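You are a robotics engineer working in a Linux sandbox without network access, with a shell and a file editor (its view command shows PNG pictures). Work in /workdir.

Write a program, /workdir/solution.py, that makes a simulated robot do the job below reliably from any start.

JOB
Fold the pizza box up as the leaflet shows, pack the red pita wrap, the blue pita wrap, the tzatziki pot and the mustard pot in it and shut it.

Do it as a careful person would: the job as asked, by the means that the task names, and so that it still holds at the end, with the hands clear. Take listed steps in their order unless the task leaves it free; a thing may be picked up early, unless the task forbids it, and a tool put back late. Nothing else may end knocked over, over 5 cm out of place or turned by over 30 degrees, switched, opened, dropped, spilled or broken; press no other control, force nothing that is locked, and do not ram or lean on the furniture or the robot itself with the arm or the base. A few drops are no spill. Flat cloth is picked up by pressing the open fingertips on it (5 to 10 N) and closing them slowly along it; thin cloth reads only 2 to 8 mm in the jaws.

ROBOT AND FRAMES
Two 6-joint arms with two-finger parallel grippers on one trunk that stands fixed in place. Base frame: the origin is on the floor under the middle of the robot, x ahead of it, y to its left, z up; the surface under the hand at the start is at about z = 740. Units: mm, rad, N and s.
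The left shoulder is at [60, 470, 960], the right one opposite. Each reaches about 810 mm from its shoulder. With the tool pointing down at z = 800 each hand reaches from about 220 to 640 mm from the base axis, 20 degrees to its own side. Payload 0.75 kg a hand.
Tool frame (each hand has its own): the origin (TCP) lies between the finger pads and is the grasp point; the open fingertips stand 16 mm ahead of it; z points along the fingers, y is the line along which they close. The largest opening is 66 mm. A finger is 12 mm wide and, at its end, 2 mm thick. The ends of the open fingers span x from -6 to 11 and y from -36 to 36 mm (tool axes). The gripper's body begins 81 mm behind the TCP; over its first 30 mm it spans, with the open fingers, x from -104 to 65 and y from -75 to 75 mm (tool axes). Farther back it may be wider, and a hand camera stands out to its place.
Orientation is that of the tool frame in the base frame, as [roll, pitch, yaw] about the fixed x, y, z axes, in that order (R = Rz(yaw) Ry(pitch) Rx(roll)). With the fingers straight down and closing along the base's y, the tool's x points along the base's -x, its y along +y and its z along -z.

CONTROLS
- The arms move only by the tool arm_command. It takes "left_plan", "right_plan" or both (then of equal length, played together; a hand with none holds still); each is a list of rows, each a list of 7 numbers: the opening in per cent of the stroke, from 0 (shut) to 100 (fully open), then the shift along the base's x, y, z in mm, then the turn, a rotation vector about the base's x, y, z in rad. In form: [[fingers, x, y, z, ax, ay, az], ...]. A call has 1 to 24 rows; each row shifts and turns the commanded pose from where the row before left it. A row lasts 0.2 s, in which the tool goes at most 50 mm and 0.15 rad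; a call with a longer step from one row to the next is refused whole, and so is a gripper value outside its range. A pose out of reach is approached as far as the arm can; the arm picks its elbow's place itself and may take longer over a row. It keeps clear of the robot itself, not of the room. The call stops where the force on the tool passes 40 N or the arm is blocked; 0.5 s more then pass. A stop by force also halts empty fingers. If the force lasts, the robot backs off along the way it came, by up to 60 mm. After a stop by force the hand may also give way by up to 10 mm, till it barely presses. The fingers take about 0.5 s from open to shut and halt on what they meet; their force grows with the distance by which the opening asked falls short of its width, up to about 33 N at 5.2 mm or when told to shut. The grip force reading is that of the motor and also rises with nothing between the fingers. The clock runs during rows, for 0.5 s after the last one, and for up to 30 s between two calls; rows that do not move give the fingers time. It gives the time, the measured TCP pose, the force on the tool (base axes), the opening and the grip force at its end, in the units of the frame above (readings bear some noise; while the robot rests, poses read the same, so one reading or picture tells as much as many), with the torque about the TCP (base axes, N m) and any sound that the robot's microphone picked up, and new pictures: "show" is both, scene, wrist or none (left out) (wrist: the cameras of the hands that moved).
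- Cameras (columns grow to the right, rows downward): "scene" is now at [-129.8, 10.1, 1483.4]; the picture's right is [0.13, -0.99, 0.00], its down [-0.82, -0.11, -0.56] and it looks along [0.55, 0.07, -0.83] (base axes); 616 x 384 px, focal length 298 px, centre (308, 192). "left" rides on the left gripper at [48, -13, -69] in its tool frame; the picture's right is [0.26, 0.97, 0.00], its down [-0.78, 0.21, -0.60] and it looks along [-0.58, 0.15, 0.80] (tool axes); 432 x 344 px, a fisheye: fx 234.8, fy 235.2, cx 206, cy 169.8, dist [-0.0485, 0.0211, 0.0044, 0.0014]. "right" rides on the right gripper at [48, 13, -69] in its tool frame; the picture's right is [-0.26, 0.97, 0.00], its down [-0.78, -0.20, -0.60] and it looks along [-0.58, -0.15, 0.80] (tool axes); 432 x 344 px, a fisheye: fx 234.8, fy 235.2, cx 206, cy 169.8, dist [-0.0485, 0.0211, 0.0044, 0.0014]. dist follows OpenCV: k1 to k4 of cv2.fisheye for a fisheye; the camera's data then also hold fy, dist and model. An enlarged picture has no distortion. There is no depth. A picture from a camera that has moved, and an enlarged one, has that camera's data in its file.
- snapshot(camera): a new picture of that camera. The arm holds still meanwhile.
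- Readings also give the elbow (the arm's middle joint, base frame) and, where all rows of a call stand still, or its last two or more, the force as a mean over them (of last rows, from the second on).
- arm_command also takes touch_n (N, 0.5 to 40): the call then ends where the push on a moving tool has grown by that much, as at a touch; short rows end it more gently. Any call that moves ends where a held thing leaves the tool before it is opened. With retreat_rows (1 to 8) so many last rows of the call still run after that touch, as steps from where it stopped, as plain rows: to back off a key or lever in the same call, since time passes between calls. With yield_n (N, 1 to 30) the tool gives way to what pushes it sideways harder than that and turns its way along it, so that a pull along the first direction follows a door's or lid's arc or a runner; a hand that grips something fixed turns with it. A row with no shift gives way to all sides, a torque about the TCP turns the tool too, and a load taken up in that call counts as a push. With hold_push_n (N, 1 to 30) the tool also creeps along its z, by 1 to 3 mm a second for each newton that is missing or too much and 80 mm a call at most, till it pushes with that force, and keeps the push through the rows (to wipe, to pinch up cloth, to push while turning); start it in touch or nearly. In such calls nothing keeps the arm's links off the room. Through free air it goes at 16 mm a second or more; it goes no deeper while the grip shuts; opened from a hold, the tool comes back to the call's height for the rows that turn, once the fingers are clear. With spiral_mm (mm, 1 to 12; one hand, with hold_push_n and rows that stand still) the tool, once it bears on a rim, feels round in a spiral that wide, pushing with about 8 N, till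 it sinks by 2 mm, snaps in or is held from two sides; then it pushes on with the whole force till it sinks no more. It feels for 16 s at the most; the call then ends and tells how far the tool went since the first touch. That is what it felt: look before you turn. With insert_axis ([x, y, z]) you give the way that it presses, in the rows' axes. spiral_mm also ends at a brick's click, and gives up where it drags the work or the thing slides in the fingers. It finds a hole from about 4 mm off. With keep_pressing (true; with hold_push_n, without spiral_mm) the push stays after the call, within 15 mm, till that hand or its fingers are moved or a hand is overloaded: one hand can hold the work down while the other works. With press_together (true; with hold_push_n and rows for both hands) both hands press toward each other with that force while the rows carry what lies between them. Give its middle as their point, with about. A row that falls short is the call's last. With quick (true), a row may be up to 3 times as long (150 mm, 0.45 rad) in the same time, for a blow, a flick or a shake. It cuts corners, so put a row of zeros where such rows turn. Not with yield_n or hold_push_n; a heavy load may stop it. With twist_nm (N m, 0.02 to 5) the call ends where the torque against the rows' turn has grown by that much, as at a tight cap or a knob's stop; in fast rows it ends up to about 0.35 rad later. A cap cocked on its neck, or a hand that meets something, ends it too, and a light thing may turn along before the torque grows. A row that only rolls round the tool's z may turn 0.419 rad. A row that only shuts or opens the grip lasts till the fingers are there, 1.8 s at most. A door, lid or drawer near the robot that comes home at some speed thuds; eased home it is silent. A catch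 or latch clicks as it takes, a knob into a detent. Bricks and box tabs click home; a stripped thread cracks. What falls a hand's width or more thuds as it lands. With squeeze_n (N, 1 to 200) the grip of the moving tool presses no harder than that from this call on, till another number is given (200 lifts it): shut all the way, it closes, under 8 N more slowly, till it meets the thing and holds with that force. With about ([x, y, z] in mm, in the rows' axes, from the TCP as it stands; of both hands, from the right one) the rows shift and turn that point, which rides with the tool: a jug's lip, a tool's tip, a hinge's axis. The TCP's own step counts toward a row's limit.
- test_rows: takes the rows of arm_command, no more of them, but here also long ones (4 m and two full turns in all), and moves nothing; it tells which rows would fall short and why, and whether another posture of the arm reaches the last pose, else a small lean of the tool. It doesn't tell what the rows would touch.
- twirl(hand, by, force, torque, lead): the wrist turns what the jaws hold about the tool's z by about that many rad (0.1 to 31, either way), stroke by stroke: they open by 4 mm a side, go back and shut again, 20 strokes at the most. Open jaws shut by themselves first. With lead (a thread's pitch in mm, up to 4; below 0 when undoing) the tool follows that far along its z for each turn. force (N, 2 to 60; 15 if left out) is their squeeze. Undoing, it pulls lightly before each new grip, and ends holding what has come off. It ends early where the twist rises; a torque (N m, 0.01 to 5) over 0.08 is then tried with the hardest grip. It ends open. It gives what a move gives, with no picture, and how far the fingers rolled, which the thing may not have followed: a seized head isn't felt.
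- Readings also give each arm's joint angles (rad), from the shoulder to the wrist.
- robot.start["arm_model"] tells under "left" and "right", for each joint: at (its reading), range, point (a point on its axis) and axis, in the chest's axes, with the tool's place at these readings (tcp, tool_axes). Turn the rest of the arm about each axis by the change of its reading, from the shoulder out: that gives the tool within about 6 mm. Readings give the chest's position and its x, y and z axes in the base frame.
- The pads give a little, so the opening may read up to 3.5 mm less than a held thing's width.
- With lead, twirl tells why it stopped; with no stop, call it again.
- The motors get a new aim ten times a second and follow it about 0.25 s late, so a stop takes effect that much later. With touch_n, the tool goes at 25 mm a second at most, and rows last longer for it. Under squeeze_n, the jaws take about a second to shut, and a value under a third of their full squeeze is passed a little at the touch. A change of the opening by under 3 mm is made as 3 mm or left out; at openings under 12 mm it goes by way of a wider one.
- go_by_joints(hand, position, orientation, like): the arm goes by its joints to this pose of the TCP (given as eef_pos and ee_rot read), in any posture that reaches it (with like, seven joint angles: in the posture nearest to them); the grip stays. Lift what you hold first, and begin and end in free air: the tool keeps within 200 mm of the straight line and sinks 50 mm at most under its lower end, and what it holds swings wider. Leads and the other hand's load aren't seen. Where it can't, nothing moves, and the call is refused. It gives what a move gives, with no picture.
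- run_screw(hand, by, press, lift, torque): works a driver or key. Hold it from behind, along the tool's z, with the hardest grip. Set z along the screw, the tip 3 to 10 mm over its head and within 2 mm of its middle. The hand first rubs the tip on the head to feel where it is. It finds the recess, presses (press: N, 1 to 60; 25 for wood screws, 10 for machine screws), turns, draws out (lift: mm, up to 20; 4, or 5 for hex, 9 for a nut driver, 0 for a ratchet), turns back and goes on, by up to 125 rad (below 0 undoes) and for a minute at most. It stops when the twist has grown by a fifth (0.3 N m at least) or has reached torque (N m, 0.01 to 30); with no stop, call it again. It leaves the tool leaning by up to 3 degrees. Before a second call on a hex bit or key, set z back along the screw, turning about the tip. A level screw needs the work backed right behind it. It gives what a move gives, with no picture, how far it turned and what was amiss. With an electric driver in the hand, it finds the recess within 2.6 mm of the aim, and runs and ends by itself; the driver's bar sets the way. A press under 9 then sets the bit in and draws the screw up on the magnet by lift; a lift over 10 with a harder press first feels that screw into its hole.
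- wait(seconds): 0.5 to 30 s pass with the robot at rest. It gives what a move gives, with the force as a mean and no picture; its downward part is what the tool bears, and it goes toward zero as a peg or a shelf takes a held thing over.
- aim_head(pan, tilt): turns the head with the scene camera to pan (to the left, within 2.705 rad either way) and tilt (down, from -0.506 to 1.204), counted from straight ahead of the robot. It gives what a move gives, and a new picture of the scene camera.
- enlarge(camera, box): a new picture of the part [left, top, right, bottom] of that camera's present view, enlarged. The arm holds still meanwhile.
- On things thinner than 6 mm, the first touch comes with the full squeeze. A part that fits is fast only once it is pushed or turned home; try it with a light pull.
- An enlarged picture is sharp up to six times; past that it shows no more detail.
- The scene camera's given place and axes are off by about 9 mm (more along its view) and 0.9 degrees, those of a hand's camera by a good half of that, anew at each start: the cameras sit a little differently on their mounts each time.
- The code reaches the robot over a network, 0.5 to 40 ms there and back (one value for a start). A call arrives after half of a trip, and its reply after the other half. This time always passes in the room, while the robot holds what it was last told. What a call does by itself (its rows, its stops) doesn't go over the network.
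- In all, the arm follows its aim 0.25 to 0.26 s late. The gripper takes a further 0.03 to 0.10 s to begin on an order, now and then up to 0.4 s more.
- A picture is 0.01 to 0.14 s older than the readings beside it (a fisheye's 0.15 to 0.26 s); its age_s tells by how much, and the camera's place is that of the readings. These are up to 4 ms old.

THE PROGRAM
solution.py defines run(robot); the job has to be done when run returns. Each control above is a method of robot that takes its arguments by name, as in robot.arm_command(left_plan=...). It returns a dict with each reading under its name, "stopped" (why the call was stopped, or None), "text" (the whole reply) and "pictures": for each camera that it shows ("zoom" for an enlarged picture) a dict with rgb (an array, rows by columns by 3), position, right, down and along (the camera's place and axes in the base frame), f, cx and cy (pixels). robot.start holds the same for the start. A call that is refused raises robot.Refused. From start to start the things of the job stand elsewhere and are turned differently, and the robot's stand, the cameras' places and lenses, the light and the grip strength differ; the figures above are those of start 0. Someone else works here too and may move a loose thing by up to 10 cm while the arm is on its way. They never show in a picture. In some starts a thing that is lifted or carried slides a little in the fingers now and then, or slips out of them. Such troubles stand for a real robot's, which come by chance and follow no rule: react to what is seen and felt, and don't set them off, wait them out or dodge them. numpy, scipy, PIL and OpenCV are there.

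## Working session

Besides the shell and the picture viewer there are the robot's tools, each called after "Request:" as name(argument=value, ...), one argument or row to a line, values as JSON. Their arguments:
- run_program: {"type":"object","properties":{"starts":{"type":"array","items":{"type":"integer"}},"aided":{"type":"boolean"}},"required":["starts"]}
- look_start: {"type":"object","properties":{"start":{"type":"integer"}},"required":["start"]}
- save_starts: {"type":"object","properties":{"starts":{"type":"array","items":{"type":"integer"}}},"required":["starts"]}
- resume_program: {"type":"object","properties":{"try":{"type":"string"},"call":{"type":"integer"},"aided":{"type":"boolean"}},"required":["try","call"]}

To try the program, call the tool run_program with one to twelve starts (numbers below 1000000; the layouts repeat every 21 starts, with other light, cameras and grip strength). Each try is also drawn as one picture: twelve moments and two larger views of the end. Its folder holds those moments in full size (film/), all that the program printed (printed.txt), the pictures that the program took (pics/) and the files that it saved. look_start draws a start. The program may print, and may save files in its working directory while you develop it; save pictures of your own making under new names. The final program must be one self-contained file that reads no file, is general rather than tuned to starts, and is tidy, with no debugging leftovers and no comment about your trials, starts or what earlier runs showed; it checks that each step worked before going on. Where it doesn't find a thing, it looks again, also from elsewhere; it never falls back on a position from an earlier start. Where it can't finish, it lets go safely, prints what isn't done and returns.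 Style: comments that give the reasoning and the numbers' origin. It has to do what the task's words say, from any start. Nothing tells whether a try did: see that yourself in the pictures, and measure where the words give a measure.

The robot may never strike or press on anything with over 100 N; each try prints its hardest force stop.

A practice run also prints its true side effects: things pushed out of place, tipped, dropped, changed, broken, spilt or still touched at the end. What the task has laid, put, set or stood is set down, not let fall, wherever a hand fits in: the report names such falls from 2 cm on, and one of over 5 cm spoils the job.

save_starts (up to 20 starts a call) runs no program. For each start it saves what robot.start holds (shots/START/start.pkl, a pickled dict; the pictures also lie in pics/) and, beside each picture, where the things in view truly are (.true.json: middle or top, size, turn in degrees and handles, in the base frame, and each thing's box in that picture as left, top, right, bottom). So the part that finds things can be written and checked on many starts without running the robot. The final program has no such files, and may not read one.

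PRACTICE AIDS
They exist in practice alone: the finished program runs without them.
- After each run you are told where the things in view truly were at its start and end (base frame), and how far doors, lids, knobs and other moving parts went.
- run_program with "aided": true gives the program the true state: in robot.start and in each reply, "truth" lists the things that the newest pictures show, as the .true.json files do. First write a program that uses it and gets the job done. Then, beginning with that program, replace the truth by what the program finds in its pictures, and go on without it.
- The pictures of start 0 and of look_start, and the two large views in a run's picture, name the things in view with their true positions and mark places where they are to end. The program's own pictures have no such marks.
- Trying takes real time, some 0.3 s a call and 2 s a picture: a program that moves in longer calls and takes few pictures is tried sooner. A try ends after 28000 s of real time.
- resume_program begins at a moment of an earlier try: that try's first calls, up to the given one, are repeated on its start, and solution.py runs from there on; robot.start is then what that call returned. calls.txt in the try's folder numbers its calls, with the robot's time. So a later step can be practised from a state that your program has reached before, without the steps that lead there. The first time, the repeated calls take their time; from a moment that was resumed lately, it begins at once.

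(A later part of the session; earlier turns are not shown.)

```bash
cd /workdir; ls -R runs/003_start4; cat runs/003_start4/calls.txt; head -c 5000 runs/003_start4/printed.txt | tail -c 2500
```

```text
runs/003_start4:
calls.txt
film
film.png
pics
printed.txt
solution.py

runs/003_start4/film:
00_0s.png
01_0s.png
02_3s.png
03_3s.png
04_3s.png
05_3s.png
06_4s.png
07_4s.png
08_4s.png
09_4s.png
10_5s.png
11_5s.png

runs/003_start4/pics:
000_left.json
000_left.png
000_right.json
000_right.png
000_scene.json
000_scene.png
001_left.json
001_left.png
001_right.json
001_right.png
001_scene.json
001_scene.png
002_scene.json
002_scene.png
003_zoom.json
003_zoom.png
004_zoom.json
004_zoom.png
005_zoom.json
005_zoom.png
006_zoom.json
006_zoom.png
007_zoom.json
007_zoom.png
008_zoom.json
008_zoom.png
009_zoom.json
009_zoom.png
010_zoom.json
010_zoom.png
1 2.9 s arm_command
2 4.2 s aim_head
3 4.2 s enlarge
4 4.3 s enlarge
5 4.3 s enlarge
6 4.3 s enlarge
7 4.4 s enlarge
8 4.4 s enlarge
9 4.5 s enlarge
10 4.5 s enlarge
e': [418.0, -249.0, 741.0], 'handles': [[418.0, -262.0, 741.0]], 'moves': 'turns', 'axis': [-1.0, 0.01, 0.0], 'pivot': [419.0, -229.0, 741.0], 'now': 0.0, 'shut_open': [90.0, 0.0]}, {'name': 'pizza box front wall', 'centre': [422.0, 261.0, 741.0], 'moves': 'turns', 'axis': [1.0, -0.01, 0.0], 'pivot': [422.0, 236.0, 741.0], 'now': -0.0, 'shut_open': [90.0, 0.0]}]
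time_s: 2.9
left_eef_pos: [395.8, 518.4, 1002.2]
left_ee_rot: [-3.133, -0.014, -3.142]
left_wrist_force: [-4.9, -1.4, -0.9]
left_wrist_torque: [-0.02, 0.14, 0.04]
left_finger_gap: 65.9
left_grip_force: 0.0
left_joint angles: [-0.147, -0.037, 0.0, 1.81, 0.005, 1.384, -0.147]
left_elbow: [108.0, 477.0, 1262.1]
right_eef_pos: [331.9, -477.7, 1006.0]
right_ee_rot: [3.135, -0.014, -3.138]
right_wrist_force: [4.7, 0.6, 0.3]
right_wrist_torque: [0.01, -0.15, -0.01]
right_finger_gap: 65.9
right_grip_force: 0.0
right_joint angles: [-0.033, -0.258, 0.0, 2.03, 0.007, 1.386, -0.038]
right_elbow: [41.0, -468.8, 1265.2]
left joints allow a turn about the tool's z of: [2.793, -3.142]
right joints allow a turn about the tool's z of: [2.967, -2.967]
chest position: [0.1, -0.0, 960.0]
chest axes: [[1.0, 0.0, 0.0], [0.0, 1.0, 0.0], [0.0, 0.0, 1.0]]
head pan, tilt: [0.215, 1.019]
time_s: 4.2
left_eef_pos: [395.8, 519.4, 1002.3]
left_ee_rot: [-3.133, -0.012, -3.141]
left_wrist_force: [-2.8, -0.7, 0.3]
left_wrist_torque: [-0.02, 0.13, -0.01]
left_finger_gap: 65.9
left_grip_force: 0.1
left_joint angles: [-0.15, -0.037, 0.0, 1.808, 0.005, 1.384, -0.15]
left_elbow: [108.0, 477.0, 1262.1]
right_eef_pos: [331.4, -479.0, 1005.9]
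right_ee_rot: [3.135, -0.014, 3.142]
right_wrist_force: [4.9, -1.0, 0.9]
right_wrist_torque: [-0.05, -0.17, 0.0]
right_finger_gap: 65.9
right_grip_force: 0.0
right_joint angles: [-0.038, -0.26, 0.0, 2.03, 0.007, 1.386, -0.042]
right_elbow: [41.0, -468.8, 1265.2]
chest position: [0.1, -0.0, 960.0]
chest axes: [[1.0, 0.0, 0.0], [0.0, 1.0, 0.0], [0.0, 0.0, 1.0]]
head pan, tilt: [-0.099, 0.75]
[{'name': 'pizza box', 'centre': [421.0, 130.0, 741.0], 'size': [203.0, 213.0, 3.0], 'yaw': 180.0, 'tilt': 0, 'foot_top_z': [740.0, 743.0]}, {'name': 'red pita wrap', 'centre': [511.0, 491.0, 757.0], 'size': [44.0, 136.0, 34.0], 'yaw': 43.0, 'tilt': 0, 'foot_top_z': [740.0, 774.0]}, {'name': 'pizza box inside', 'top': [421.0, 128.0, 743.0], 'size': [176.0, 176.0], 'yaw': 180.0}, {'name': 'blue pita wrap', 'centre': [507.0, -371.0, 757.0], 'size': [44.0, 136.0, 34.0], 'yaw': -161.0, 'tilt': 0, 'foot_top_z': [740.0, 7
```

View /workdir/runs/003_start4/film.png

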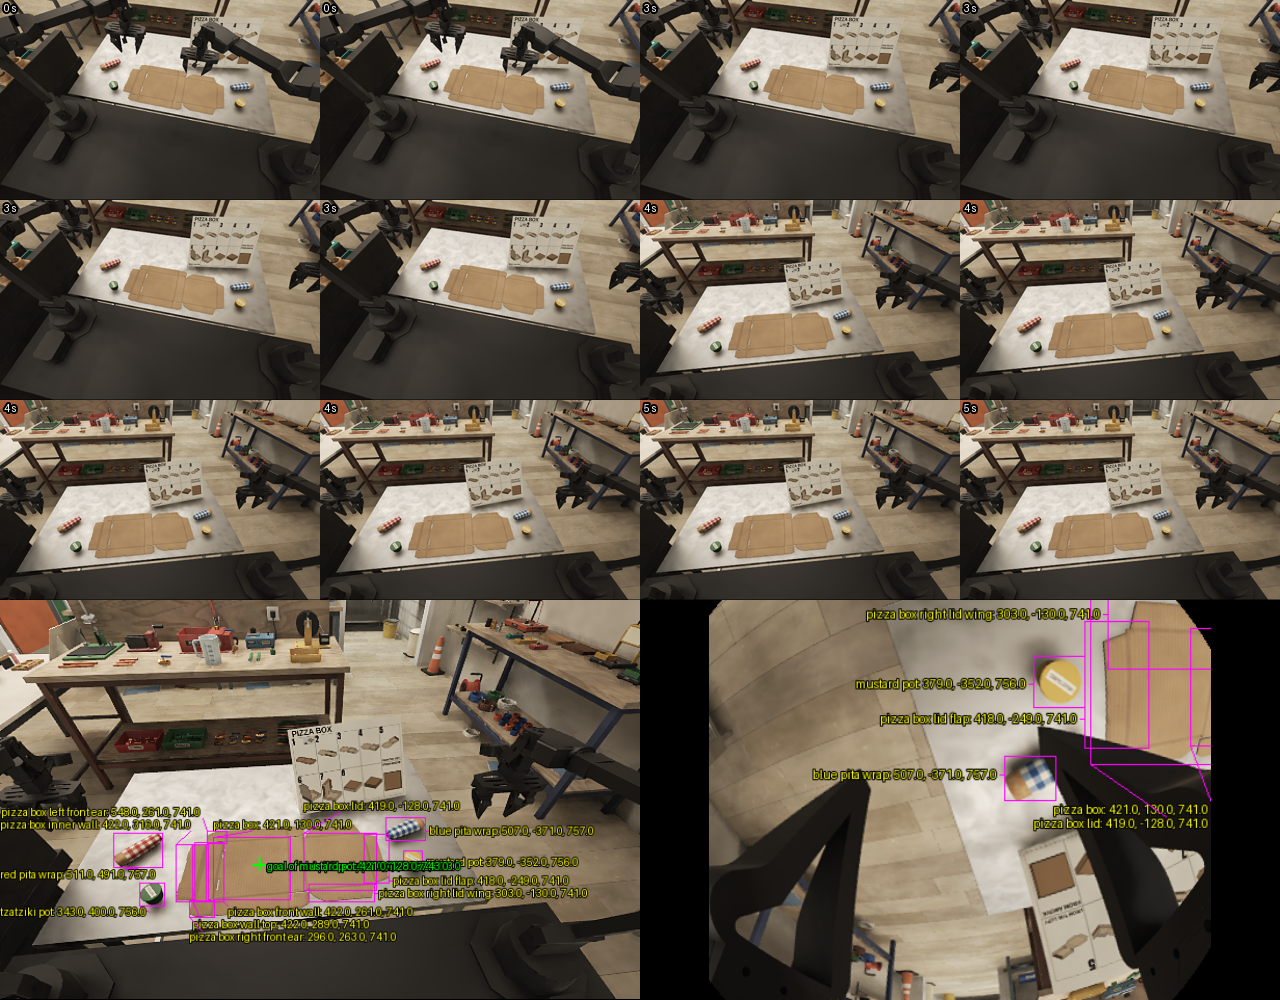

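View /workdir/runs/003_start4/pics/003_zoom.png

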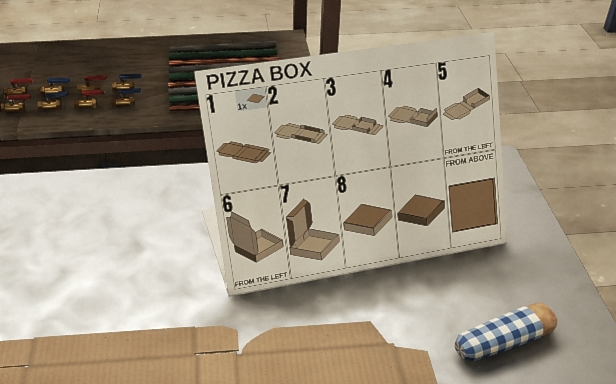

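View /workdir/runs/003_start4/pics/008_zoom.png

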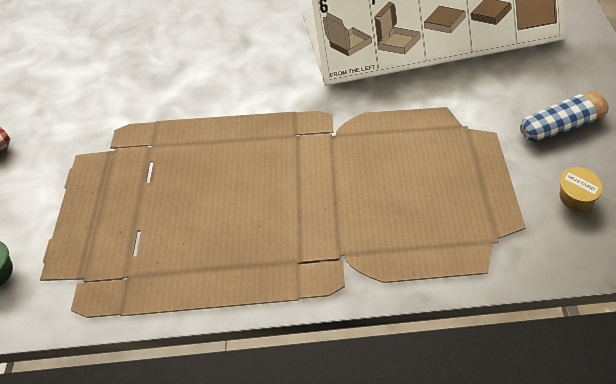

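```bash
cd /workdir; python3 - <<'E'
from PIL import Image
M=Image.new('RGB',(1232,2*420),'white')
for i,n in enumerate([4,5,6,7]):
    im=Image.open(f'runs/003_start4/pics/00{n}_zoom.png'); print(im.size)
    M.paste(im,(616*(i%2),420*(i//2)))
M.save('v/leaf.png')
E
cat runs/003_start4/pics/003_zoom.json
```

```text
(616, 384)
(616, 384)
(616, 384)
(616, 384)
{"position": [-115.3, -9.1, 1503.2], "right": [-0.0994, -0.995, 0.0], "down": [-0.6786, 0.0678, -0.7314], "along": [0.7278, -0.0727, -0.682], "f": 764.5, "cx": 280.6, "cy": 255.1, "age_s": 0.104}
```

View /workdir/v/leaf.png

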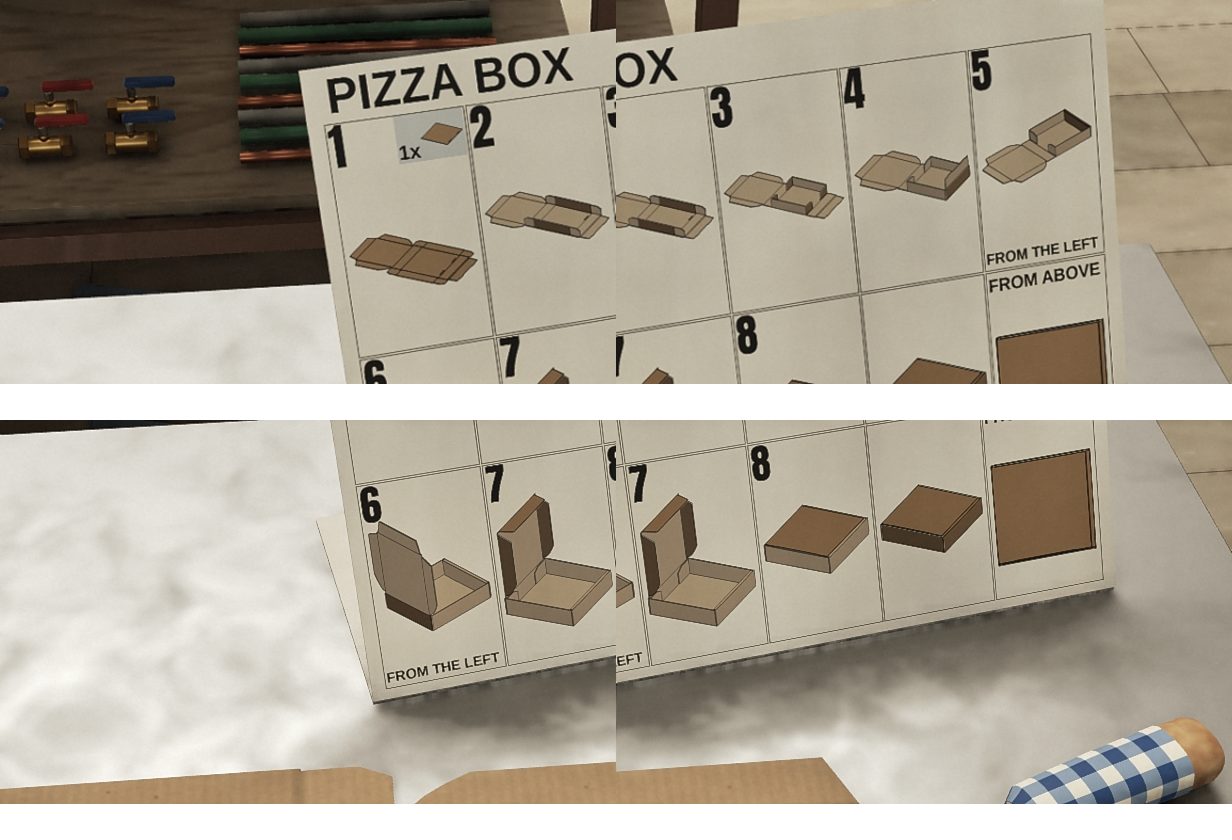

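```bash
cd /workdir; cat > solution.py <<'E'
import numpy as np, json, pickle
from scipy.spatial.transform import Rotation as Rot
def run(robot):
    s=robot.start
    def P(r,h): return np.array(r[h+'_eef_pos'])
    def R(r,h): return Rot.from_euler('xyz',r[h+'_ee_rot'])
    D=Rot.from_euler('xyz',[np.pi,0,np.pi])
    def show(r,tag,h='left'):
        print(tag,r['time_s'],P(r,h),np.round(np.degrees((R(r,h)*D.inv()).as_rotvec()),1),r[h+'_wrist_force'],r['stopped'])
    lp=P(s,'left'); rp=P(s,'right')
    dl=(np.array([400,170,860])-lp)/12; dr=(np.array([330,-480,1000])-rp)/12
    r=robot.arm_command(left_plan=[[100,*dl,0,0,0]]*12,right_plan=[[100,*dr,0,0,0]]*12,show='both')
    print(list(r.keys()))
    show(r,'to 400,170,860')
    for k in range(3):
        r=robot.arm_command(left_plan=[[100,0,0,0,0,0,0]]*2); show(r,'still')
    for ax in range(3):
        for st in [2,2,2,2,2,-2,-2,-2,-2,-2,-2,-2,-2,2,2,2]:
            d=[0,0,0]; d[ax]=st
            r=robot.arm_command(left_plan=[[100,*d,0,0,0]]); show(r,f'{ax} {st:+d}')
    r=robot.aim_head(pan=0.25,tilt=0.85)
    def zoom(r,Q,w):
        p=r['pictures']['scene']
        d=np.array(Q)-p['position']; z=d@p['along']
        u,v=p['cx']+p['f']*(d@p['right'])/z, p['cy']+p['f']*(d@p['down'])/z
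        robot.enlarge(camera='scene',box=[int(u-w),int(v-w*.62),int(u+w),int(v+w*.62)])
    zoom(r,[400,170,920],75)
    r=robot.arm_command(left_plan=[[100,0,0,0,0,0,np.pi/2/6]]*6,show='both'); show(r,'rot')
    zoom(r,[400,170,920],75)
    r=robot.arm_command(left_plan=[[0,0,0,0,0,0,np.pi/2/6]]*6,show='both'); show(r,'rot')
    zoom(r,[400,170,920],75)
    zoom(r,[400,170,870],50)
E
```

```text
(no output)
```

Request:
run_program(
  starts=[4],
)

```text
start 4: the program ran to its end; ended at 46 s after 59 calls; force stops 0; side effects: none; picture: runs/004_start4/film.png
truly, at the start (base frame, mm): pizza box middle [421.0, 130.0, 741.0], turned 180.0 degrees; red pita wrap middle [511.0, 491.0, 757.0], turned 43.0 degrees; pizza box inside top [421.0, 128.0, 743.0], turned 180.0 degrees; blue pita wrap middle [507.0, -371.0, 757.0], turned -161.0 degrees; tzatziki pot middle [343.0, 400.0, 756.0], turned -138.0 degrees; mustard pot middle [379.0, -352.0, 756.0], turned -132.0 degrees; pizza box right back ear middle [294.0, 0.0, 741.0], turned to 0.0 degrees (shut 90.0, open 0.0); pizza box back wall middle [420.0, -2.0, 741.0], turned to -0.0 degrees (shut 90.0, open 0.0); pizza box right lid wing middle [303.0, -130.0, 741.0], turned to 0.0 degrees (shut 90.0, open 0.0); pizza box lid middle [419.0, -128.0, 741.0], turned to 0.0 degrees (shut 90.0, open 0.0); pizza box right side middle [295.0, 130.0, 741.0], turned to 0.0 degrees (shut 90.0, open 0.0); pizza box left back ear middle [546.0, -2.0, 741.0], turned to 0.0 degrees (shut 90.0, open 0.0); pizza box left lid wing middle [536.0, -132.0, 741.0], turned to 0.0 degrees (shut 90.0, open 0.0); pizza box right front ear middle [296.0, 263.0, 741.0], turned to -0.0 degrees (shut 90.0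, open 0.0); pizza box lid flap middle [418.0, -249.0, 741.0], turned to 0.0 degrees (shut 90.0, open 0.0); pizza box front wall middle [422.0, 261.0, 741.0], turned to -0.0 degrees (shut 90.0, open 0.0)
truly, at the end (base frame, mm): pizza box middle [421.0, 130.0, 741.0], turned 180.0 degrees; red pita wrap middle [511.0, 491.0, 757.0], turned 43.0 degrees; pizza box inside top [421.0, 128.0, 743.0], turned 180.0 degrees; blue pita wrap middle [507.0, -371.0, 757.0], turned -161.0 degrees; tzatziki pot middle [343.0, 400.0, 756.0], turned -138.0 degrees; mustard pot middle [379.0, -352.0, 756.0], turned -132.0 degrees; pizza box front wall middle [422.0, 261.0, 741.0], turned to -0.0 degrees (shut 90.0, open 0.0); pizza box right side middle [295.0, 130.0, 741.0], turned to 0.0 degrees (shut 90.0, open 0.0); pizza box wall top middle [422.0, 289.0, 741.0], turned to 0.0 degrees (shut 90.0, open 0.0); pizza box right front ear middle [296.0, 263.0, 741.0], turned to -0.0 degrees (shut 90.0, open 0.0); pizza box inner wall middle [422.0, 316.0, 741.0], turned to 0.0 degrees (shut 90.0, open 0.0); pizza box left side middle [547.0, 129.0, 741.0], turned to 0.0 degrees (shut 90.0, open 0.0); pizza box left front ear middle [548.0, 261.0, 741.0], turned to -0.0 degrees (shut 90.0, open 0.0); pizza box back wall middle [420.0, -2.0, 741.0], turned to -0.0 degrees (shut 90.0, open 0.0); pizza box right back ear middle [294.0, 0.0, 741.0], turned to 0.0 degrees (shut 90.0, open 0.0); pizza box left back ear middle [546.0, -2.0, 741.0], turned to 0.0 degrees (shut 90.0, open 0.0)
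truly, parts that move: pizza box right back ear turns from 90 (shut) to 0 (open) degrees: 0 at the start, 0 to 0 on the way, 0 at the end; pizza box back wall turns from 90 (shut) to 0 (open) degrees: -0 at the start, -0 to -0 on the way, -0 at the end; pizza box right lid wing turns from 90 (shut) to 0 (open) degrees: 0 at the start, 0 to 0 on the way, 0 at the end; pizza box lid turns from 90 (shut) to 0 (open) degrees: 0 at the start, 0 to 0 on the way, 0 at the end; pizza box right side turns from 90 (shut) to 0 (open) degrees: 0 at the start, 0 to 0 on the way, 0 at the end; pizza box left back ear turns from 90 (shut) to 0 (open) degrees: 0 at the start, 0 to 0 on the way, 0 at the end; pizza box left lid wing turns from 90 (shut) to 0 (open) degrees: 0 at the start, 0 to 0 on the way, 0 at the end; pizza box right front ear turns from 90 (shut) to 0 (open) degrees: -0 at the start, -0 to -0 on the way, -0 at the end
[ 1.2  1.5 -0. ] [2.0, -1.4, -2.1] None
0 +2 16.9 [391.4 173.2 849.4] [ 1.2  1.5 -0. ] [-1.4, 0.7, -1.9] None
0 +2 17.7 [394.1 172.3 851.5] [ 0.9  1.2 -0. ] [-2.5, 1.7, -1.8] None
1 +2 18.4 [395.1 173.3 851.9] [ 0.9  1.2 -0. ] [3.4, -1.9, -1.4] None
1 +2 19.2 [396.5 175.1 851.9] [0.9 1.2 0.1] [3.6, -3.0, -0.5] None
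1 +2 19.9 [396.  178.  850.1] [1.1 1.5 0.1] [4.3, -3.6, -0.2] None
1 +2 20.6 [395.8 179.4 849. ] [1.2 1.6 0.1] [4.5, -4.1, -1.7] None
1 +2 21.4 [395.3 181.9 847.8] [1.4 1.8 0.1] [4.9, -4.6, -1.7] None
1 -2 22.1 [395.3 181.9 847.9] [1.3 1.7 0.1] [3.1, -1.1, -2.0] None
1 -2 22.9 [395.2 181.6 848.2] [1.3 1.7 0. ] [1.8, 0.0, -1.8] None
1 -2 23.6 [394.7 179.5 848.8] [1.2 1.6 0.1] [-0.8, 1.6, -2.6] None
1 -2 24.4 [395.3 176.8 850.7] [1.  1.3 0.1] [-1.9, 1.5, -2.1] None
1 -2 25.1 [396.2 174.5 852.7] [0.8 1.1 0. ] [-1.9, 1.9, -1.4] None
1 -2 25.9 [396.1 172.7 854. ] [ 0.7  0.9 -0. ] [-3.1, 2.8, -1.3] None
1 -2 26.6 [396.6 170.3 855.8] [ 0.6  0.8 -0. ] [-3.8, 3.7, -1.2] None
1 -2 27.3 [396.6 167.9 857.6] [ 0.4  0.6 -0. ] [-3.0, 3.7, -1.5] None
1 +2 28.1 [396.7 167.7 857.7] [ 0.4  0.6 -0. ] [-0.6, 1.2, -0.4] None
1 +2 28.8 [396.8 167.9 857.7] [ 0.4  0.6 -0. ] [0.6, -1.0, 0.8] None
1 +2 29.6 [396.6 170.1 856.2] [ 0.5  0.8 -0. ] [3.0, -3.0, 1.0] None
2 +2 30.3 [396.8 170.5 856.1] [ 0.5  0.8 -0. ] [1.8, -1.9, -0.4] None
2 +2 31.1 [396.5 170.9 856.1] [0.7 0.9 0. ] [2.4, -1.2, -0.7] None
2 +2 31.8 [395.5 171.9 856.3] [ 0.9  1.2 -0. ] [0.7, -1.0, -1.2] None
2 +2 32.5 [394.6 172.7 856.4] [1.1 1.4 0. ] [0.7, -0.3, -2.5] None
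2 +2 33.3 [394.2 173.1 856.7] [1.3 1.6 0. ] [0.2, 0.5, -2.3] None
2 -2 34.0 [394.3 173.1 856.9] [ 1.2  1.6 -0.1] [0.4, 0.0, -2.2] None
2 -2 34.8 [394.7 173.  857.1] [ 1.2  1.5 -0. ] [1.5, -1.7, -0.2] None
2 -2 35.5 [395.6 172.3 857.3] [1.  1.2 0. ] [2.0, -0.8, 0.4] None
2 -2 36.2 [396.4 171.7 857.1] [ 0.8  1.  -0. ] [1.3, -2.1, 0.3] None
2 -2 37.0 [397.2 171.1 857.1] [0.6 0.8 0. ] [2.1, -1.8, 1.0] None
2 -2 37.7 [397.2 170.7 856.2] [ 0.4  0.6 -0. ] [2.6, -2.2, -0.1] None
2 -2 38.5 [397.7 170.3 856. ] [ 0.3  0.5 -0. ] [2.4, -0.4, 1.2] None
2 -2 39.2 [397.8 170.3 855.2] [ 0.2  0.4 -0. ] [0.8, -2.3, 1.8] None
2 +2 40.0 [397.8 170.4 855. ] [ 0.2  0.4 -0. ] [0.8, 0.0, -0.3] None
2 +2 40.7 [397.4 170.8 855. ] [0.3 0.5 0.1] [0.4, 0.1, 0.1] None
2 +2 41.5 [396.7 171.6 854.9] [0.5 0.7 0.1] [-0.7, -0.2, 0.0] None
rot 44.4 [395.6 173.8 855.5] [ 1.7 -0.2 89.6] [-3.0, 3.2, -0.7] None
rot 45.8 [396.8 173.4 857.8] [  2.   -0.6 133.8] [-3.5, 3.1, -0.8] None
```

```bash
cd /workdir; head -22 runs/004_start4/printed.txt | cut -c1-600; ls runs/004_start4/pics | grep png; cat > dev/mont.py <<'E'
import sys
from PIL import Image,ImageDraw
out=sys.argv[1]; cols=int(sys.argv[2]); fs=sys.argv[3:]
ims=[Image.open(f).convert('RGB') for f in fs]
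w=max(i.width for i in ims); h=max(i.height for i in ims)
M=Image.new('RGB',(w*cols,h*((len(ims)+cols-1)//cols)))
for i,im in enumerate(ims):
    ImageDraw.Draw(im).text((4,4),fs[i].split('/')[-1],fill=(255,0,0))
    M.paste(im,(w*(i%cols),h*(i//cols)))
M.save(out)
E
python3 dev/mont.py v/a.png 2 runs/004_start4/pics/*zoom.png
```

```text
['stopped', 'text', 'time_s', 'left_eef_pos', 'left_ee_rot', 'left_wrist_force', 'left_wrist_torque', 'left_finger_gap', 'left_grip_force', 'left_joint angles', 'left_elbow', 'right_eef_pos', 'right_ee_rot', 'right_wrist_force', 'right_wrist_torque', 'right_finger_gap', 'right_grip_force', 'right_joint angles', 'right_elbow', "left joints allow a turn about the tool's z of", "right joints allow a turn about the tool's z of", 'chest position', 'chest axes', 'head pan, tilt', 'pictures']
to 400,170,860 2.9 [396.1 175.  861.8] [0.4 0.7 0.1] [-4.3, 3.1, 0.9] None
still 3.9 [396.6 174.5 861.3] [0.3 0.6 0. ] [-4.2, 3.0, 1.8] None
still 4.8 [396.7 174.2 861.3] [0.3 0.6 0. ] [-3.1, 3.2, 0.7] None
still 5.8 [396.9 174.  861.3] [0.3 0.5 0. ] [-2.7, 2.9, 0.7] None
0 +2 6.5 [398.1 173.1 861.3] [0.2 0.4 0. ] [-3.6, 3.7, 0.1] None
0 +2 7.3 [399.3 171.8 861.1] [0.1 0.3 0. ] [-4.3, 3.4, -0.2] None
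0 +2 8.0 [402.  171.6 860.7] [0.1 0.3 0.1] [-3.9, 4.4, -0.2] None
0 +2 8.8 [403.7 171.3 860.3] [0.1 0.3 0.1] [-4.3, 3.6, 0.4] None
0 +2 9.5 [406.1 171.5 860.7] [0.1 0.3 0.1] [-4.5, 3.3, 0.7] None
0 -2 10.2 [406.2 171.5 860.7] [0.1 0.3 0.1] [-1.3, 1.2, 0.6] None
0 -2 11.0 [406.1 171.5 860.5] [0.1 0.3 0.1] [1.3, -1.0, 0.7] None
0 -2 11.7 [403.2 172.5 858.4] [0.4 0.7 0.1] [2.7, -2.4, 1.1] None
0 -2 12.5 [401.1 172.3 856.8] [0.5 0.8 0.1] [2.6, -1.9, 0.1] None
0 -2 13.2 [398.5 172.1 854.5] [0.7 1.  0. ] [3.8, -2.2, -0.7] None
0 -2 14.0 [395.7 172.2 852.7] [ 0.9  1.2 -0. ] [3.2, -2.7, -0.1] None
0 -2 14.7 [393.3 173.1 850.5] [ 1.1  1.4 -0. ] [4.9, -2.9, -0.7] None
0 -2 15.4 [391.2 173.1 849.2] [ 1.2  1.5 -0. ] [5.6, -3.7, -1.9] None
0 +2 16.2 [391.2 173.1 849.2] [ 1.2  1.5 -0. ] [2.0, -1.4, -2.1] None
0 +2 16.9 [391.4 173.2 849.4] [ 1.2  1.5 -0. ] [-1.4, 0.7, -1.9] None
0 +2 17.7 [394.1 172.3 851.5] [ 0.9  1.2 -0. ] [-2.5, 1.7, -1.8] None
1 +2 18.4 [395.1 173.3 851.9] [ 0.9  1.2 -0. ] [3.4, -1.9, -1.4] None
000_left.png
000_right.png
000_scene.png
001_left.png
001_right.png
001_scene.png
060_scene.png
061_zoom.png
062_left.png
062_scene.png
063_zoom.png
064_left.png
064_scene.png
065_zoom.png
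066_zoom.png
```

View /workdir/v/a.png

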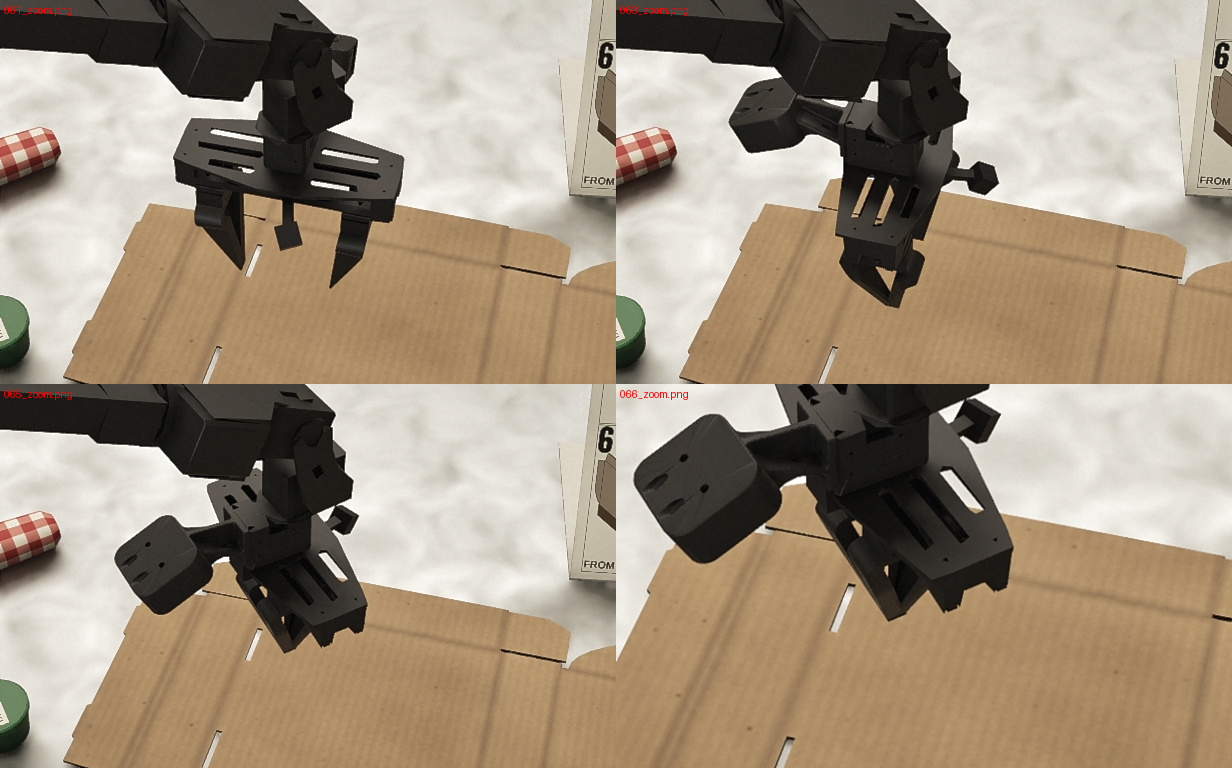

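```bash
cd /workdir; cat > dev/rect.py <<'E'
import json,numpy as np,cv2,sys
from PIL import Image,ImageDraw
def load(f):
    c=json.load(open(f+'.json')); c={k:(np.array(v) if isinstance(v,list) else v) for k,v in c.items()}
    c['rgb']=np.array(Image.open(f+'.png').convert('RGB')); return c
def proj(c,P):
    d=P-c['position']; x=d@c['right']; y=d@c['down']; z=d@c['along']
    return c['cx']+c['f']*x/z, c['cy']+c['f']*y/z
if __name__=='__main__':
    S=2.2
    X,Y=np.meshgrid(np.arange(620,230,-1/S),np.arange(370,-300,-1/S),indexing='ij')
    P=np.stack([X,Y,0*X+743],-1)
    out=np.zeros(X.shape+(3,),np.uint8)
    for n in ['008','009','010']:
        c=load(f'runs/003_start4/pics/{n}_zoom'); u,v=proj(c,P)
        im=cv2.remap(c['rgb'],u.astype('f'),v.astype('f'),cv2.INTER_CUBIC)
        m=(u>1)&(v>1)&(u<c['rgb'].shape[1]-2)&(v<c['rgb'].shape[0]-2)
        out[m]=im[m]
    Image.fromarray(out).save('v/a.png')
E
python3 dev/rect.py; python3 - <<'E'
import json,numpy as np,collections
# pivots in box frame from many starts
acc=collections.defaultdict(list)
for s in range(21):
    d={}
    for c in ['scene','left','right']:
        for x in json.load(open(f'/workdir/shots/{s}/pics/000_{c}.true.json'))['things']: d[x['name']]=x
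    if 'pizza box' not in d: continue
    c=np.array(d['pizza box']['centre'][:2])
    if 'pizza box lid' in d: Y=c-np.array(d['pizza box lid']['centre'][:2])
    else: continue
    Y/=np.linalg.norm(Y); X=np.array([Y[1],-Y[0]])
    for n,x in d.items():
        for k in ['pivot','centre','handles','top']:
            if k in x and n.startswith('pizza'):
                p=np.array(x[k]).reshape(-1)[:2]-c; acc[n,k].append([p@X,p@Y])
for k in sorted(acc): print(k,len(acc[k]),np.round(np.mean(acc[k],0),1),np.round(np.std(acc[k],0),1))
E
```

```text
('pizza box', 'centre') 19 [0. 0.] [0. 0.]
('pizza box back wall', 'centre') 19 [   0.2 -131.2] [0.3 0.4]
('pizza box back wall', 'pivot') 19 [ 1.000e-01 -1.065e+02] [0.3 0.4]
('pizza box front wall', 'centre') 19 [  0.  131.3] [0.5 0.3]
('pizza box front wall', 'pivot') 19 [  0.  106.6] [0.6 0.4]
('pizza box inner wall', 'centre') 14 [  0.2 186.5] [0.5 0.4]
('pizza box inner wall', 'handles') 14 [  0.3 202.8] [0.5 0.4]
('pizza box inner wall', 'pivot') 14 [1.000e-01 1.624e+02] [0.4 0.4]
('pizza box inside', 'top') 19 [ 0.  -1.7] [0.5 0.4]
('pizza box left back ear', 'centre') 8 [ 126.1 -130.7] [0.2 0.4]
('pizza box left back ear', 'handles') 8 [ 116.4 -151.7] [0.4 0.5]
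('pizza box left back ear', 'pivot') 8 [ 126.8 -103.3] [0.4 0.4]
('pizza box left front ear', 'centre') 9 [126.1 132.4] [0.4 0.4]
('pizza box left front ear', 'handles') 9 [116.3 155.2] [0.3 0.3]
('pizza box left front ear', 'pivot') 9 [126.8 103.3] [0.4 0.4]
('pizza box left lid wing', 'centre') 10 [ 116.5 -260.5] [0.4 0.5]
('pizza box left lid wing', 'handles') 10 [ 130.1 -271.7] [0.3 0.6]
('pizza box left lid wing', 'pivot') 10 [  97.1 -257.3] [0.3 0.5]
('pizza box left side', 'centre') 3 [126.5  -0.3] [0.4 0.4]
('pizza box left side', 'pivot') 3 [101.5  -0.2] [0.4 0.6]
('pizza box lid', 'centre') 19 [  -0.  -257.3] [0.  0.4]
('pizza box lid', 'pivot') 19 [   0.  -155.5] [0.4 0.4]
('pizza box lid flap', 'centre') 8 [ 1.000e-01 -3.788e+02] [0.5 0.3]
('pizza box lid flap', 'handles') 8 [ 2.000e-01 -3.916e+02] [0.7 0.2]
('pizza box lid flap', 'pivot') 8 [ 2.000e-01 -3.586e+02] [0.5 0.4]
('pizza box right back ear', 'centre') 19 [-125.9 -130.8] [0.4 0.4]
('pizza box right back ear', 'handles') 19 [-121.8 -151.7] [0.4 0.5]
('pizza box right back ear', 'pivot') 19 [-126.7 -103.3] [0.3 0.5]
('pizza box right front ear', 'centre') 16 [-126.   132.2] [0.6 0.5]
('pizza box right front ear', 'handles') 16 [-121.8  155.3] [0.5 0.4]
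('pizza box right front ear', 'pivot') 16 [-126.8  103.1] [0.5 0.5]
('pizza box right lid wing', 'centre') 17 [-116.3 -260.8] [0.3 0.4]
('pizza box right lid wing', 'handles') 17 [-129.9 -271.8] [0.4 0.4]
('pizza box right lid wing', 'pivot') 17 [ -96.9 -257.3] [0.3 0.4]
('pizza box right side', 'centre') 13 [-1.262e+02 -1.000e-01] [0.4 0.4]
('pizza box right side', 'pivot') 13 [-1.014e+02 -1.000e-01] [0.4 0.4]
('pizza box wall top', 'centre') 16 [1.000e-01 1.591e+02] [0.7 0.3]
('pizza box wall top', 'pivot') 16 [  0.2 155.7] [0.5 0.4]
```

View /workdir/v/a.png

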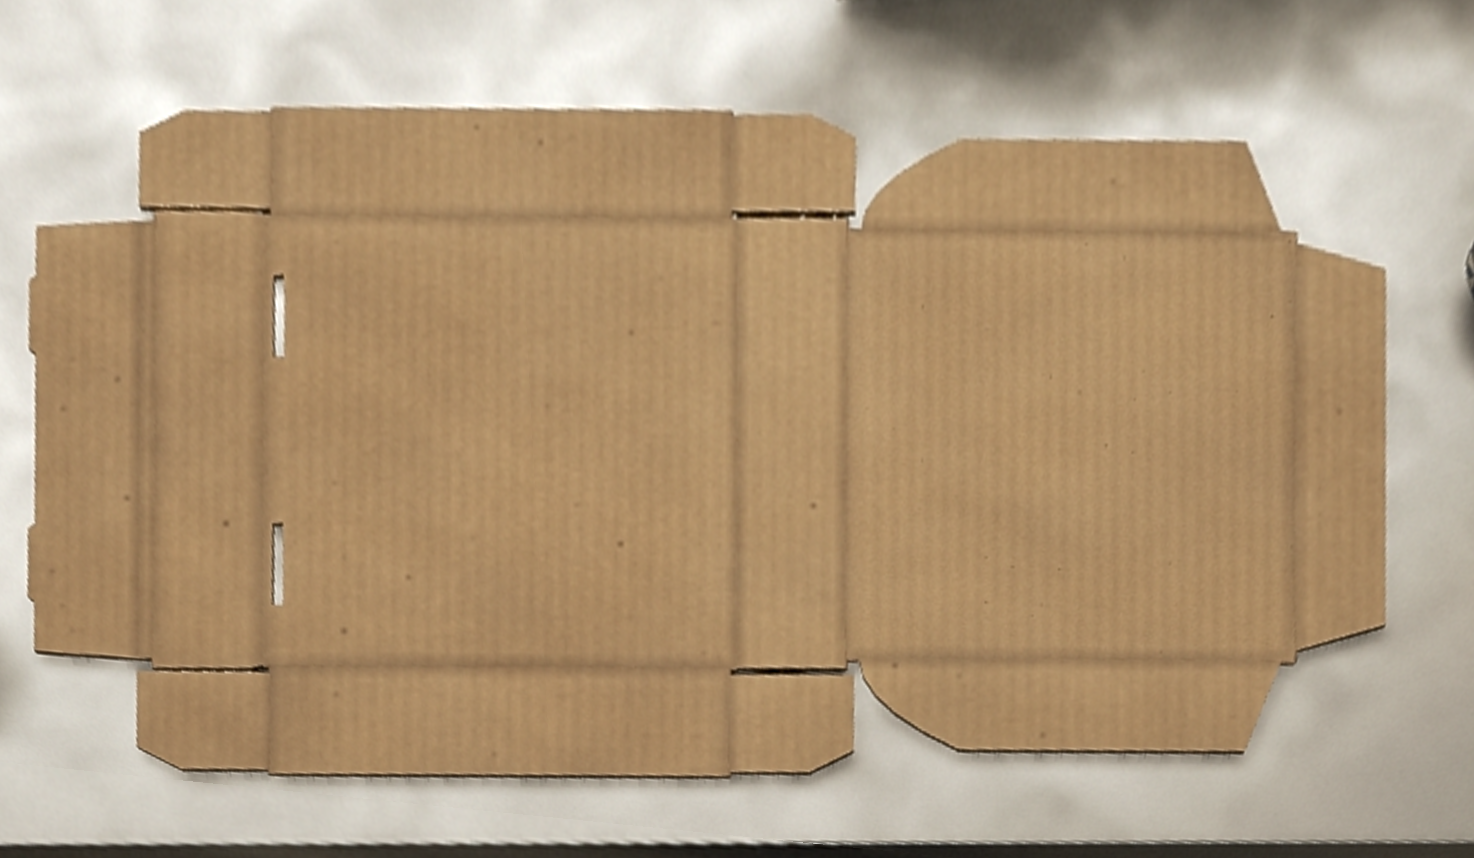

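```bash
cd /workdir; cat > dev/core.py <<'E'
import numpy as np, cv2, pickle, json
from scipy.spatial.transform import Rotation as Rot, Slerp
np.set_printoptions(precision=1, suppress=True, linewidth=200)
A=lambda *a: np.array(a[0] if len(a)==1 else a,float)
rad=np.radians; deg=np.degrees
def unit(v): v=np.asarray(v,float); return v/np.linalg.norm(v)
def Rx(a): c,s=np.cos(a),np.sin(a); return np.array([[1,0,0],[0,c,-s],[0,s,c]])
def Ry(a): c,s=np.cos(a),np.sin(a); return np.array([[c,0,s],[0,1,0],[-s,0,c]])
def Rz(a): c,s=np.cos(a),np.sin(a); return np.array([[c,-s,0],[s,c,0],[0,0,1]])
def rexp(v): return cv2.Rodrigues(np.asarray(v,float))[0]
def rlog(R): return Rot.from_matrix(R).as_rotvec()
def frame(z,x=None,y=None):
    z=unit(z)
    if x is not None:
        x=unit(A(x)-z*(z@A(x))); y=np.cross(z,x)
    else:
        y=unit(A(y)-z*(z@A(y))); x=np.cross(y,z)
    return np.stack([x,y,z],1)
SIDE={'left':1,'right':-1}
UP,OFF,FORE,HAND=300.,59.55,300.,199.7
LINK2TOOL=np.array([[0,0,1],[0,1,0],[-1,0,0.]])
QLO=A(-3.054,-1.815,0.035,-3.054,-1.832,-3.054); QHI=A(3.054,1.221,3.106,3.054,2.199,3.054)
def fk(h,q,full=False):
    s=-SIDE[h]; p0=A(60,470*SIDE[h],960)
    R1=Rz(s*q[0]); R2=R1@Ry(q[1]); p1=p0+R2@A(OFF,0,UP)
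    R3=R1@Ry(q[1]+q[2]-np.pi/2); p2=p1+R3[:,0]*FORE
    R4=R3@Rx(s*q[3]); R5=R4@Ry(q[4]); R6=R5@Rx(s*q[5]); p=p2+R6[:,0]*HAND
    R=R6@LINK2TOOL
    if not full: return p,R
    ax=[A(0,0,s),R1[:,1],R1[:,1],s*R3[:,0],R4[:,1],s*R5[:,0]]; pt=[p0,p0,p1,p2,p2,p2]
    J=np.array([np.r_[np.cross(a,p-o),a] for a,o in zip(ax,pt)]).T
    return p,R,J,(p0,p1,p2)
def ik(h,p,R):
    s=-SIDE[h]; w=p-R[:,2]*HAND-A(60,470*SIDE[h],960)
    yaw=np.arctan2(w[1],w[0]); r=np.hypot(w[0],w[1]); L=np.hypot(UP,OFF); d=np.hypot(r,w[2])
    if d>L+FORE-0.5: return None
    up=np.arctan2(w[2],r)+np.arccos((L*L+d*d-FORE**2)/(2*L*d))
    q2=np.pi/2-up-np.arctan2(OFF,UP)
    pitch=np.arctan2(L*np.sin(up)-w[2],r-L*np.cos(up))
    M=(Rz(yaw)@Ry(pitch)).T@R@LINK2TOOL.T
    b=np.arccos(np.clip(M[0,0],-1,1)); a=np.arctan2(M[1,0],-M[2,0]); c=np.arctan2(M[0,1],M[0,2])
    return A(s*yaw,q2,pitch+np.pi/2-q2,s*a,b,s*c)
def cam_axes(c): return np.stack([c['right'],c['down'],c['along']],1)
def project(c,P,R=None,t=None):
    R=cam_axes(c) if R is None else R; t=c['position'] if t is None else t
    d=(np.asarray(P,float)-t)@R
    if c.get('model')=='fisheye':
        r=np.hypot(d[...,0],d[...,1])+1e-9; th=np.arctan2(r,d[...,2]); k=c['dist']; t2=th*th
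        m=th*(1+t2*(k[0]+t2*(k[1]+t2*(k[2]+t2*k[3]))))/r
        return np.stack([c['cx']+c['f']*m*d[...,0],c['cy']+c['fy']*m*d[...,1]],-1)
    return np.stack([c['cx']+c['f']*d[...,0]/d[...,2],c['cy']+c['f']*d[...,1]/d[...,2]],-1)
def rays(c,uv):
    uv=np.asarray(uv,float); x=(uv[...,0]-c['cx'])/c['f']; y=(uv[...,1]-c['cy'])/c.get('fy',c['f'])
    if c.get('model')=='fisheye':
        r=np.hypot(x,y)+1e-9; th=r.copy(); k=c['dist']
        for _ in range(8):
            t2=th*th; th=r/(1+t2*(k[0]+t2*(k[1]+t2*(k[2]+t2*k[3]))))
        return np.stack([np.sin(th)*x/r,np.sin(th)*y/r,np.cos(th)],-1)
    d=np.stack([x,y,np.ones_like(x)],-1); return d/np.linalg.norm(d,axis=-1,keepdims=True)
class Rig:
    def __init__(s,robot):
        s.robot=robot; s.r=robot.start; s.log=[]
        s.cp={h:s.pos(h) for h in SIDE}; s.cR={h:s.rot(h) for h in SIDE}
        s.cg={h:min(100,s.r[h+'_finger_gap']/0.66) for h in SIDE}
    def pos(s,h): return A(s.r[h+'_eef_pos'])
    def rot(s,h): return Rot.from_euler('xyz',s.r[h+'_ee_rot']).as_matrix()
    def q(s,h): return np.delete(A(s.r[h+'_joint angles']),2)
    def force(s,h): return A(s.r[h+'_wrist_force'])
    def call(s,name,**kw):
        r=getattr(s.robot,name)(**kw)
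        if 'left_eef_pos' in r: s.r=r
        s.log.append(dict(name=name,kw=kw,r=r,cp=dict(s.cp),cR=dict(s.cR),last={k:v for k,v in s.r.items() if k!='pictures'}))
        return r
    def move(s,step=30,turn=0.12,**kw):
        """left/right: list of (pos,rot,grip); None keeps."""
        paths={h:kw.pop(h) for h in SIDE if h in kw}
        paths={h:(p if isinstance(p,list) else [p]) for h,p in paths.items()}
        rows={h:[] for h in paths}
        for i in range(max(len(p) for p in paths.values())):
            seg={}
            for h,pa in paths.items():
                p,R,g=pa[min(i,len(pa)-1)]
                p=s.cp[h] if p is None else A(p); R=s.cR[h] if R is None else R; g=s.cg[h] if g is None else g
                seg[h]=(p-s.cp[h],rlog(R@s.cR[h].T),g); s.cp[h],s.cR[h],s.cg[h]=p,R,g
            n=max(1,*[int(np.ceil(max(np.linalg.norm(d)/step,np.linalg.norm(w)/turn))) for d,w,g in seg.values()])
            for h,(d,w,g) in seg.items(): rows[h]+=[[float(g),*map(float,d/n),*map(float,w/n)]]*n
        N=len(next(iter(rows.values()))); show=kw.pop('show',None)
        for a in range(0,N,24):
            k={h+'_plan':rows[h][a:a+24] for h in rows}
            if show and a+24>=N: k['show']=show
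            r=s.call('arm_command',**k,**kw)
            if r['stopped']: print('STOP',r['stopped']); break
        return r
    def zoom(s,P,w):
        c=s.scene; u,v=project(c,A(P)); hh=w*384/616
        u=np.clip(u,w,616-w); v=np.clip(v,hh,384-hh)
        return s.call('enlarge',camera='scene',box=[int(u-w),int(v-hh),int(u+w),int(v+hh)])['pictures']['zoom']
    def aim(s,pan,tilt):
        s.scene=s.call('aim_head',pan=pan,tilt=tilt)['pictures']['scene']; return s.scene
    def say(s,tag,*hs):
        for h in hs: print(f"{tag} {h[0]} t={s.r['time_s']} p={s.pos(h)} cmd-p={s.cp[h]-s.pos(h)} rot={deg(rlog(s.cR[h]@s.rot(h).T))} F={s.force(h)} gap={s.r[h+'_finger_gap']}")
    def save(s): pickle.dump(s.log,open('log.pkl','wb'))
def true_box(t):
    d={x['name']:x for x in t}; b=d['pizza box']; c=A(b['centre']); c[2]=740
    yaw=rad(b['yaw']-180)
    if 'pizza box lid' in d and abs(d['pizza box lid']['centre'][2]-741)<2:
        Y=c[:2]-A(d['pizza box lid']['centre'])[:2]; yaw=np.arctan2(-Y[0],Y[1])
    return c,Rz(yaw)
E
cat > dev/mk.sh <<'E'
#!/bin/bash
cd /workdir; cat "${@/#/dev/}" > solution.py; python3 -m py_compile solution.py
E
chmod +x dev/mk.sh
cat > dev/e1.py <<'E'
def run(robot):
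    g=Rig(robot)
    c,B=true_box(robot.start['truth'])
    park={'left':A(330,520,1000),'right':A(330,-480,1000)}
    D=frame([0,0,-1],x=[-1,0,0])
    g.move(left=(park['left'],D,100),right=(park['right'],D,100),step=45)
    g.aim(0.0,0.9); g.zoom(c+B@A(0,-95,0),130)
    rng=np.random.default_rng(1)
    for h in SIDE:
        n=0
        while n<16:
            p=c+B@A(rng.uniform(-150,60),rng.uniform(-60,200) if h=='left' else rng.uniform(-300,60),rng.uniform(60,170))
            out=unit((p-A(60,470*SIDE[h],0))*A(1,1,0)); side=np.cross([0,0,1],out)
            z=A(0,0,-1)+out*rng.uniform(-0.1,0.9)+side*rng.uniform(-.5,.5)
            R=frame(z,x=-out)@Rz(rng.uniform(-1.6,1.6))
            q=ik(h,p,R)
            if q is None or (q<QLO+.1).any() or (q>QHI-.1).any() or q[2]<0.6 or q[4]<0.35: continue
            look=R@A(-.58,0,.8)
            if look[2]>-0.5: continue
            hit=B.T@(p+look*(p[2]+50-740)/-look[2]-c)
            if abs(hit[0])>150 or not -380<hit[1]<200: continue
            n+=1
            g.move(**{h:(p,R,[100,60,30,0][n%4])},step=40); g.move(**{h:[(None,None,None)]*2},show='wrist'); g.say('pose',h)
        g.move(**{h:[(g.cp[h]+A(0,0,60),None,100),(park[h],D,100)]},step=45)
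    g.save()
E
dev/mk.sh core.py e1.py; python3 - <<'E'
import sys; sys.path.insert(0,'/workdir/dev')
from core import *
for s in [0,1,4,7]:
    d=pickle.load(open(f'/workdir/shots/{s}/start.pkl','rb'))
    for h in SIDE:
        q=np.delete(A(d['arm_model'][h]['at']),2); p,R=fk(h,q); Rm=Rot.from_euler('xyz',d[h+'_ee_rot']).as_matrix()
        print(h,p-A(d[h+'_eef_pos']),deg(rlog(R@Rm.T)),1000*(ik(h,A(d[h+'_eef_pos']),Rm)-q), Rm.T@(d['pictures'][h]['position']-A(d[h+'_eef_pos'])))
E
```

```text
left [ 0.  -0.1  0. ] [-0.   0.  -0.1] [-0.  -0.4  0.7 -0.4 -0.7  1.9] [ 48.5 -13.2 -69.8]
right [ 0.1 -0.   0.3] [-0.   0.   0.1] [ 0.1 -0.8  2.4  0.2 -2.1  1.2] [ 47.3  12.3 -69.9]
left [0.1 0.1 0.2] [-0.   0.1 -0.1] [ 1.1 -0.3  1.  -1.5 -1.3  2.5] [ 48.8 -13.  -70.3]
right [-0.1 -0.1  0.1] [0.  0.1 0.1] [ 0.8  0.1  0.2 -1.7 -0.5  3. ] [ 47.5  11.6 -69.7]
left [ 0.2 -0.2  0.1] [ 0.   0.1 -0. ] [ 0.2 -1.8  2.5 -0.6 -1.9  0.4] [ 46.7 -13.3 -70. ]
right [-0.1 -0.2  0.1] [0.1 0.  0. ] [ 0.5  1.3 -1.9 -1.1  1.   0.5] [ 47.7  13.4 -69.7]
left [ 0.2 -0.1  0.2] [-0.   0.  -0.1] [ 0.4 -0.7  1.6 -1.  -1.1  1.6] [ 46.6 -11.2 -70. ]
right [ 0.1 -0.2  0.1] [0.  0.  0.1] [ 0.6  0.9 -1.3 -0.8  0.3  1.5] [ 48.4  13.2 -69.7]
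```

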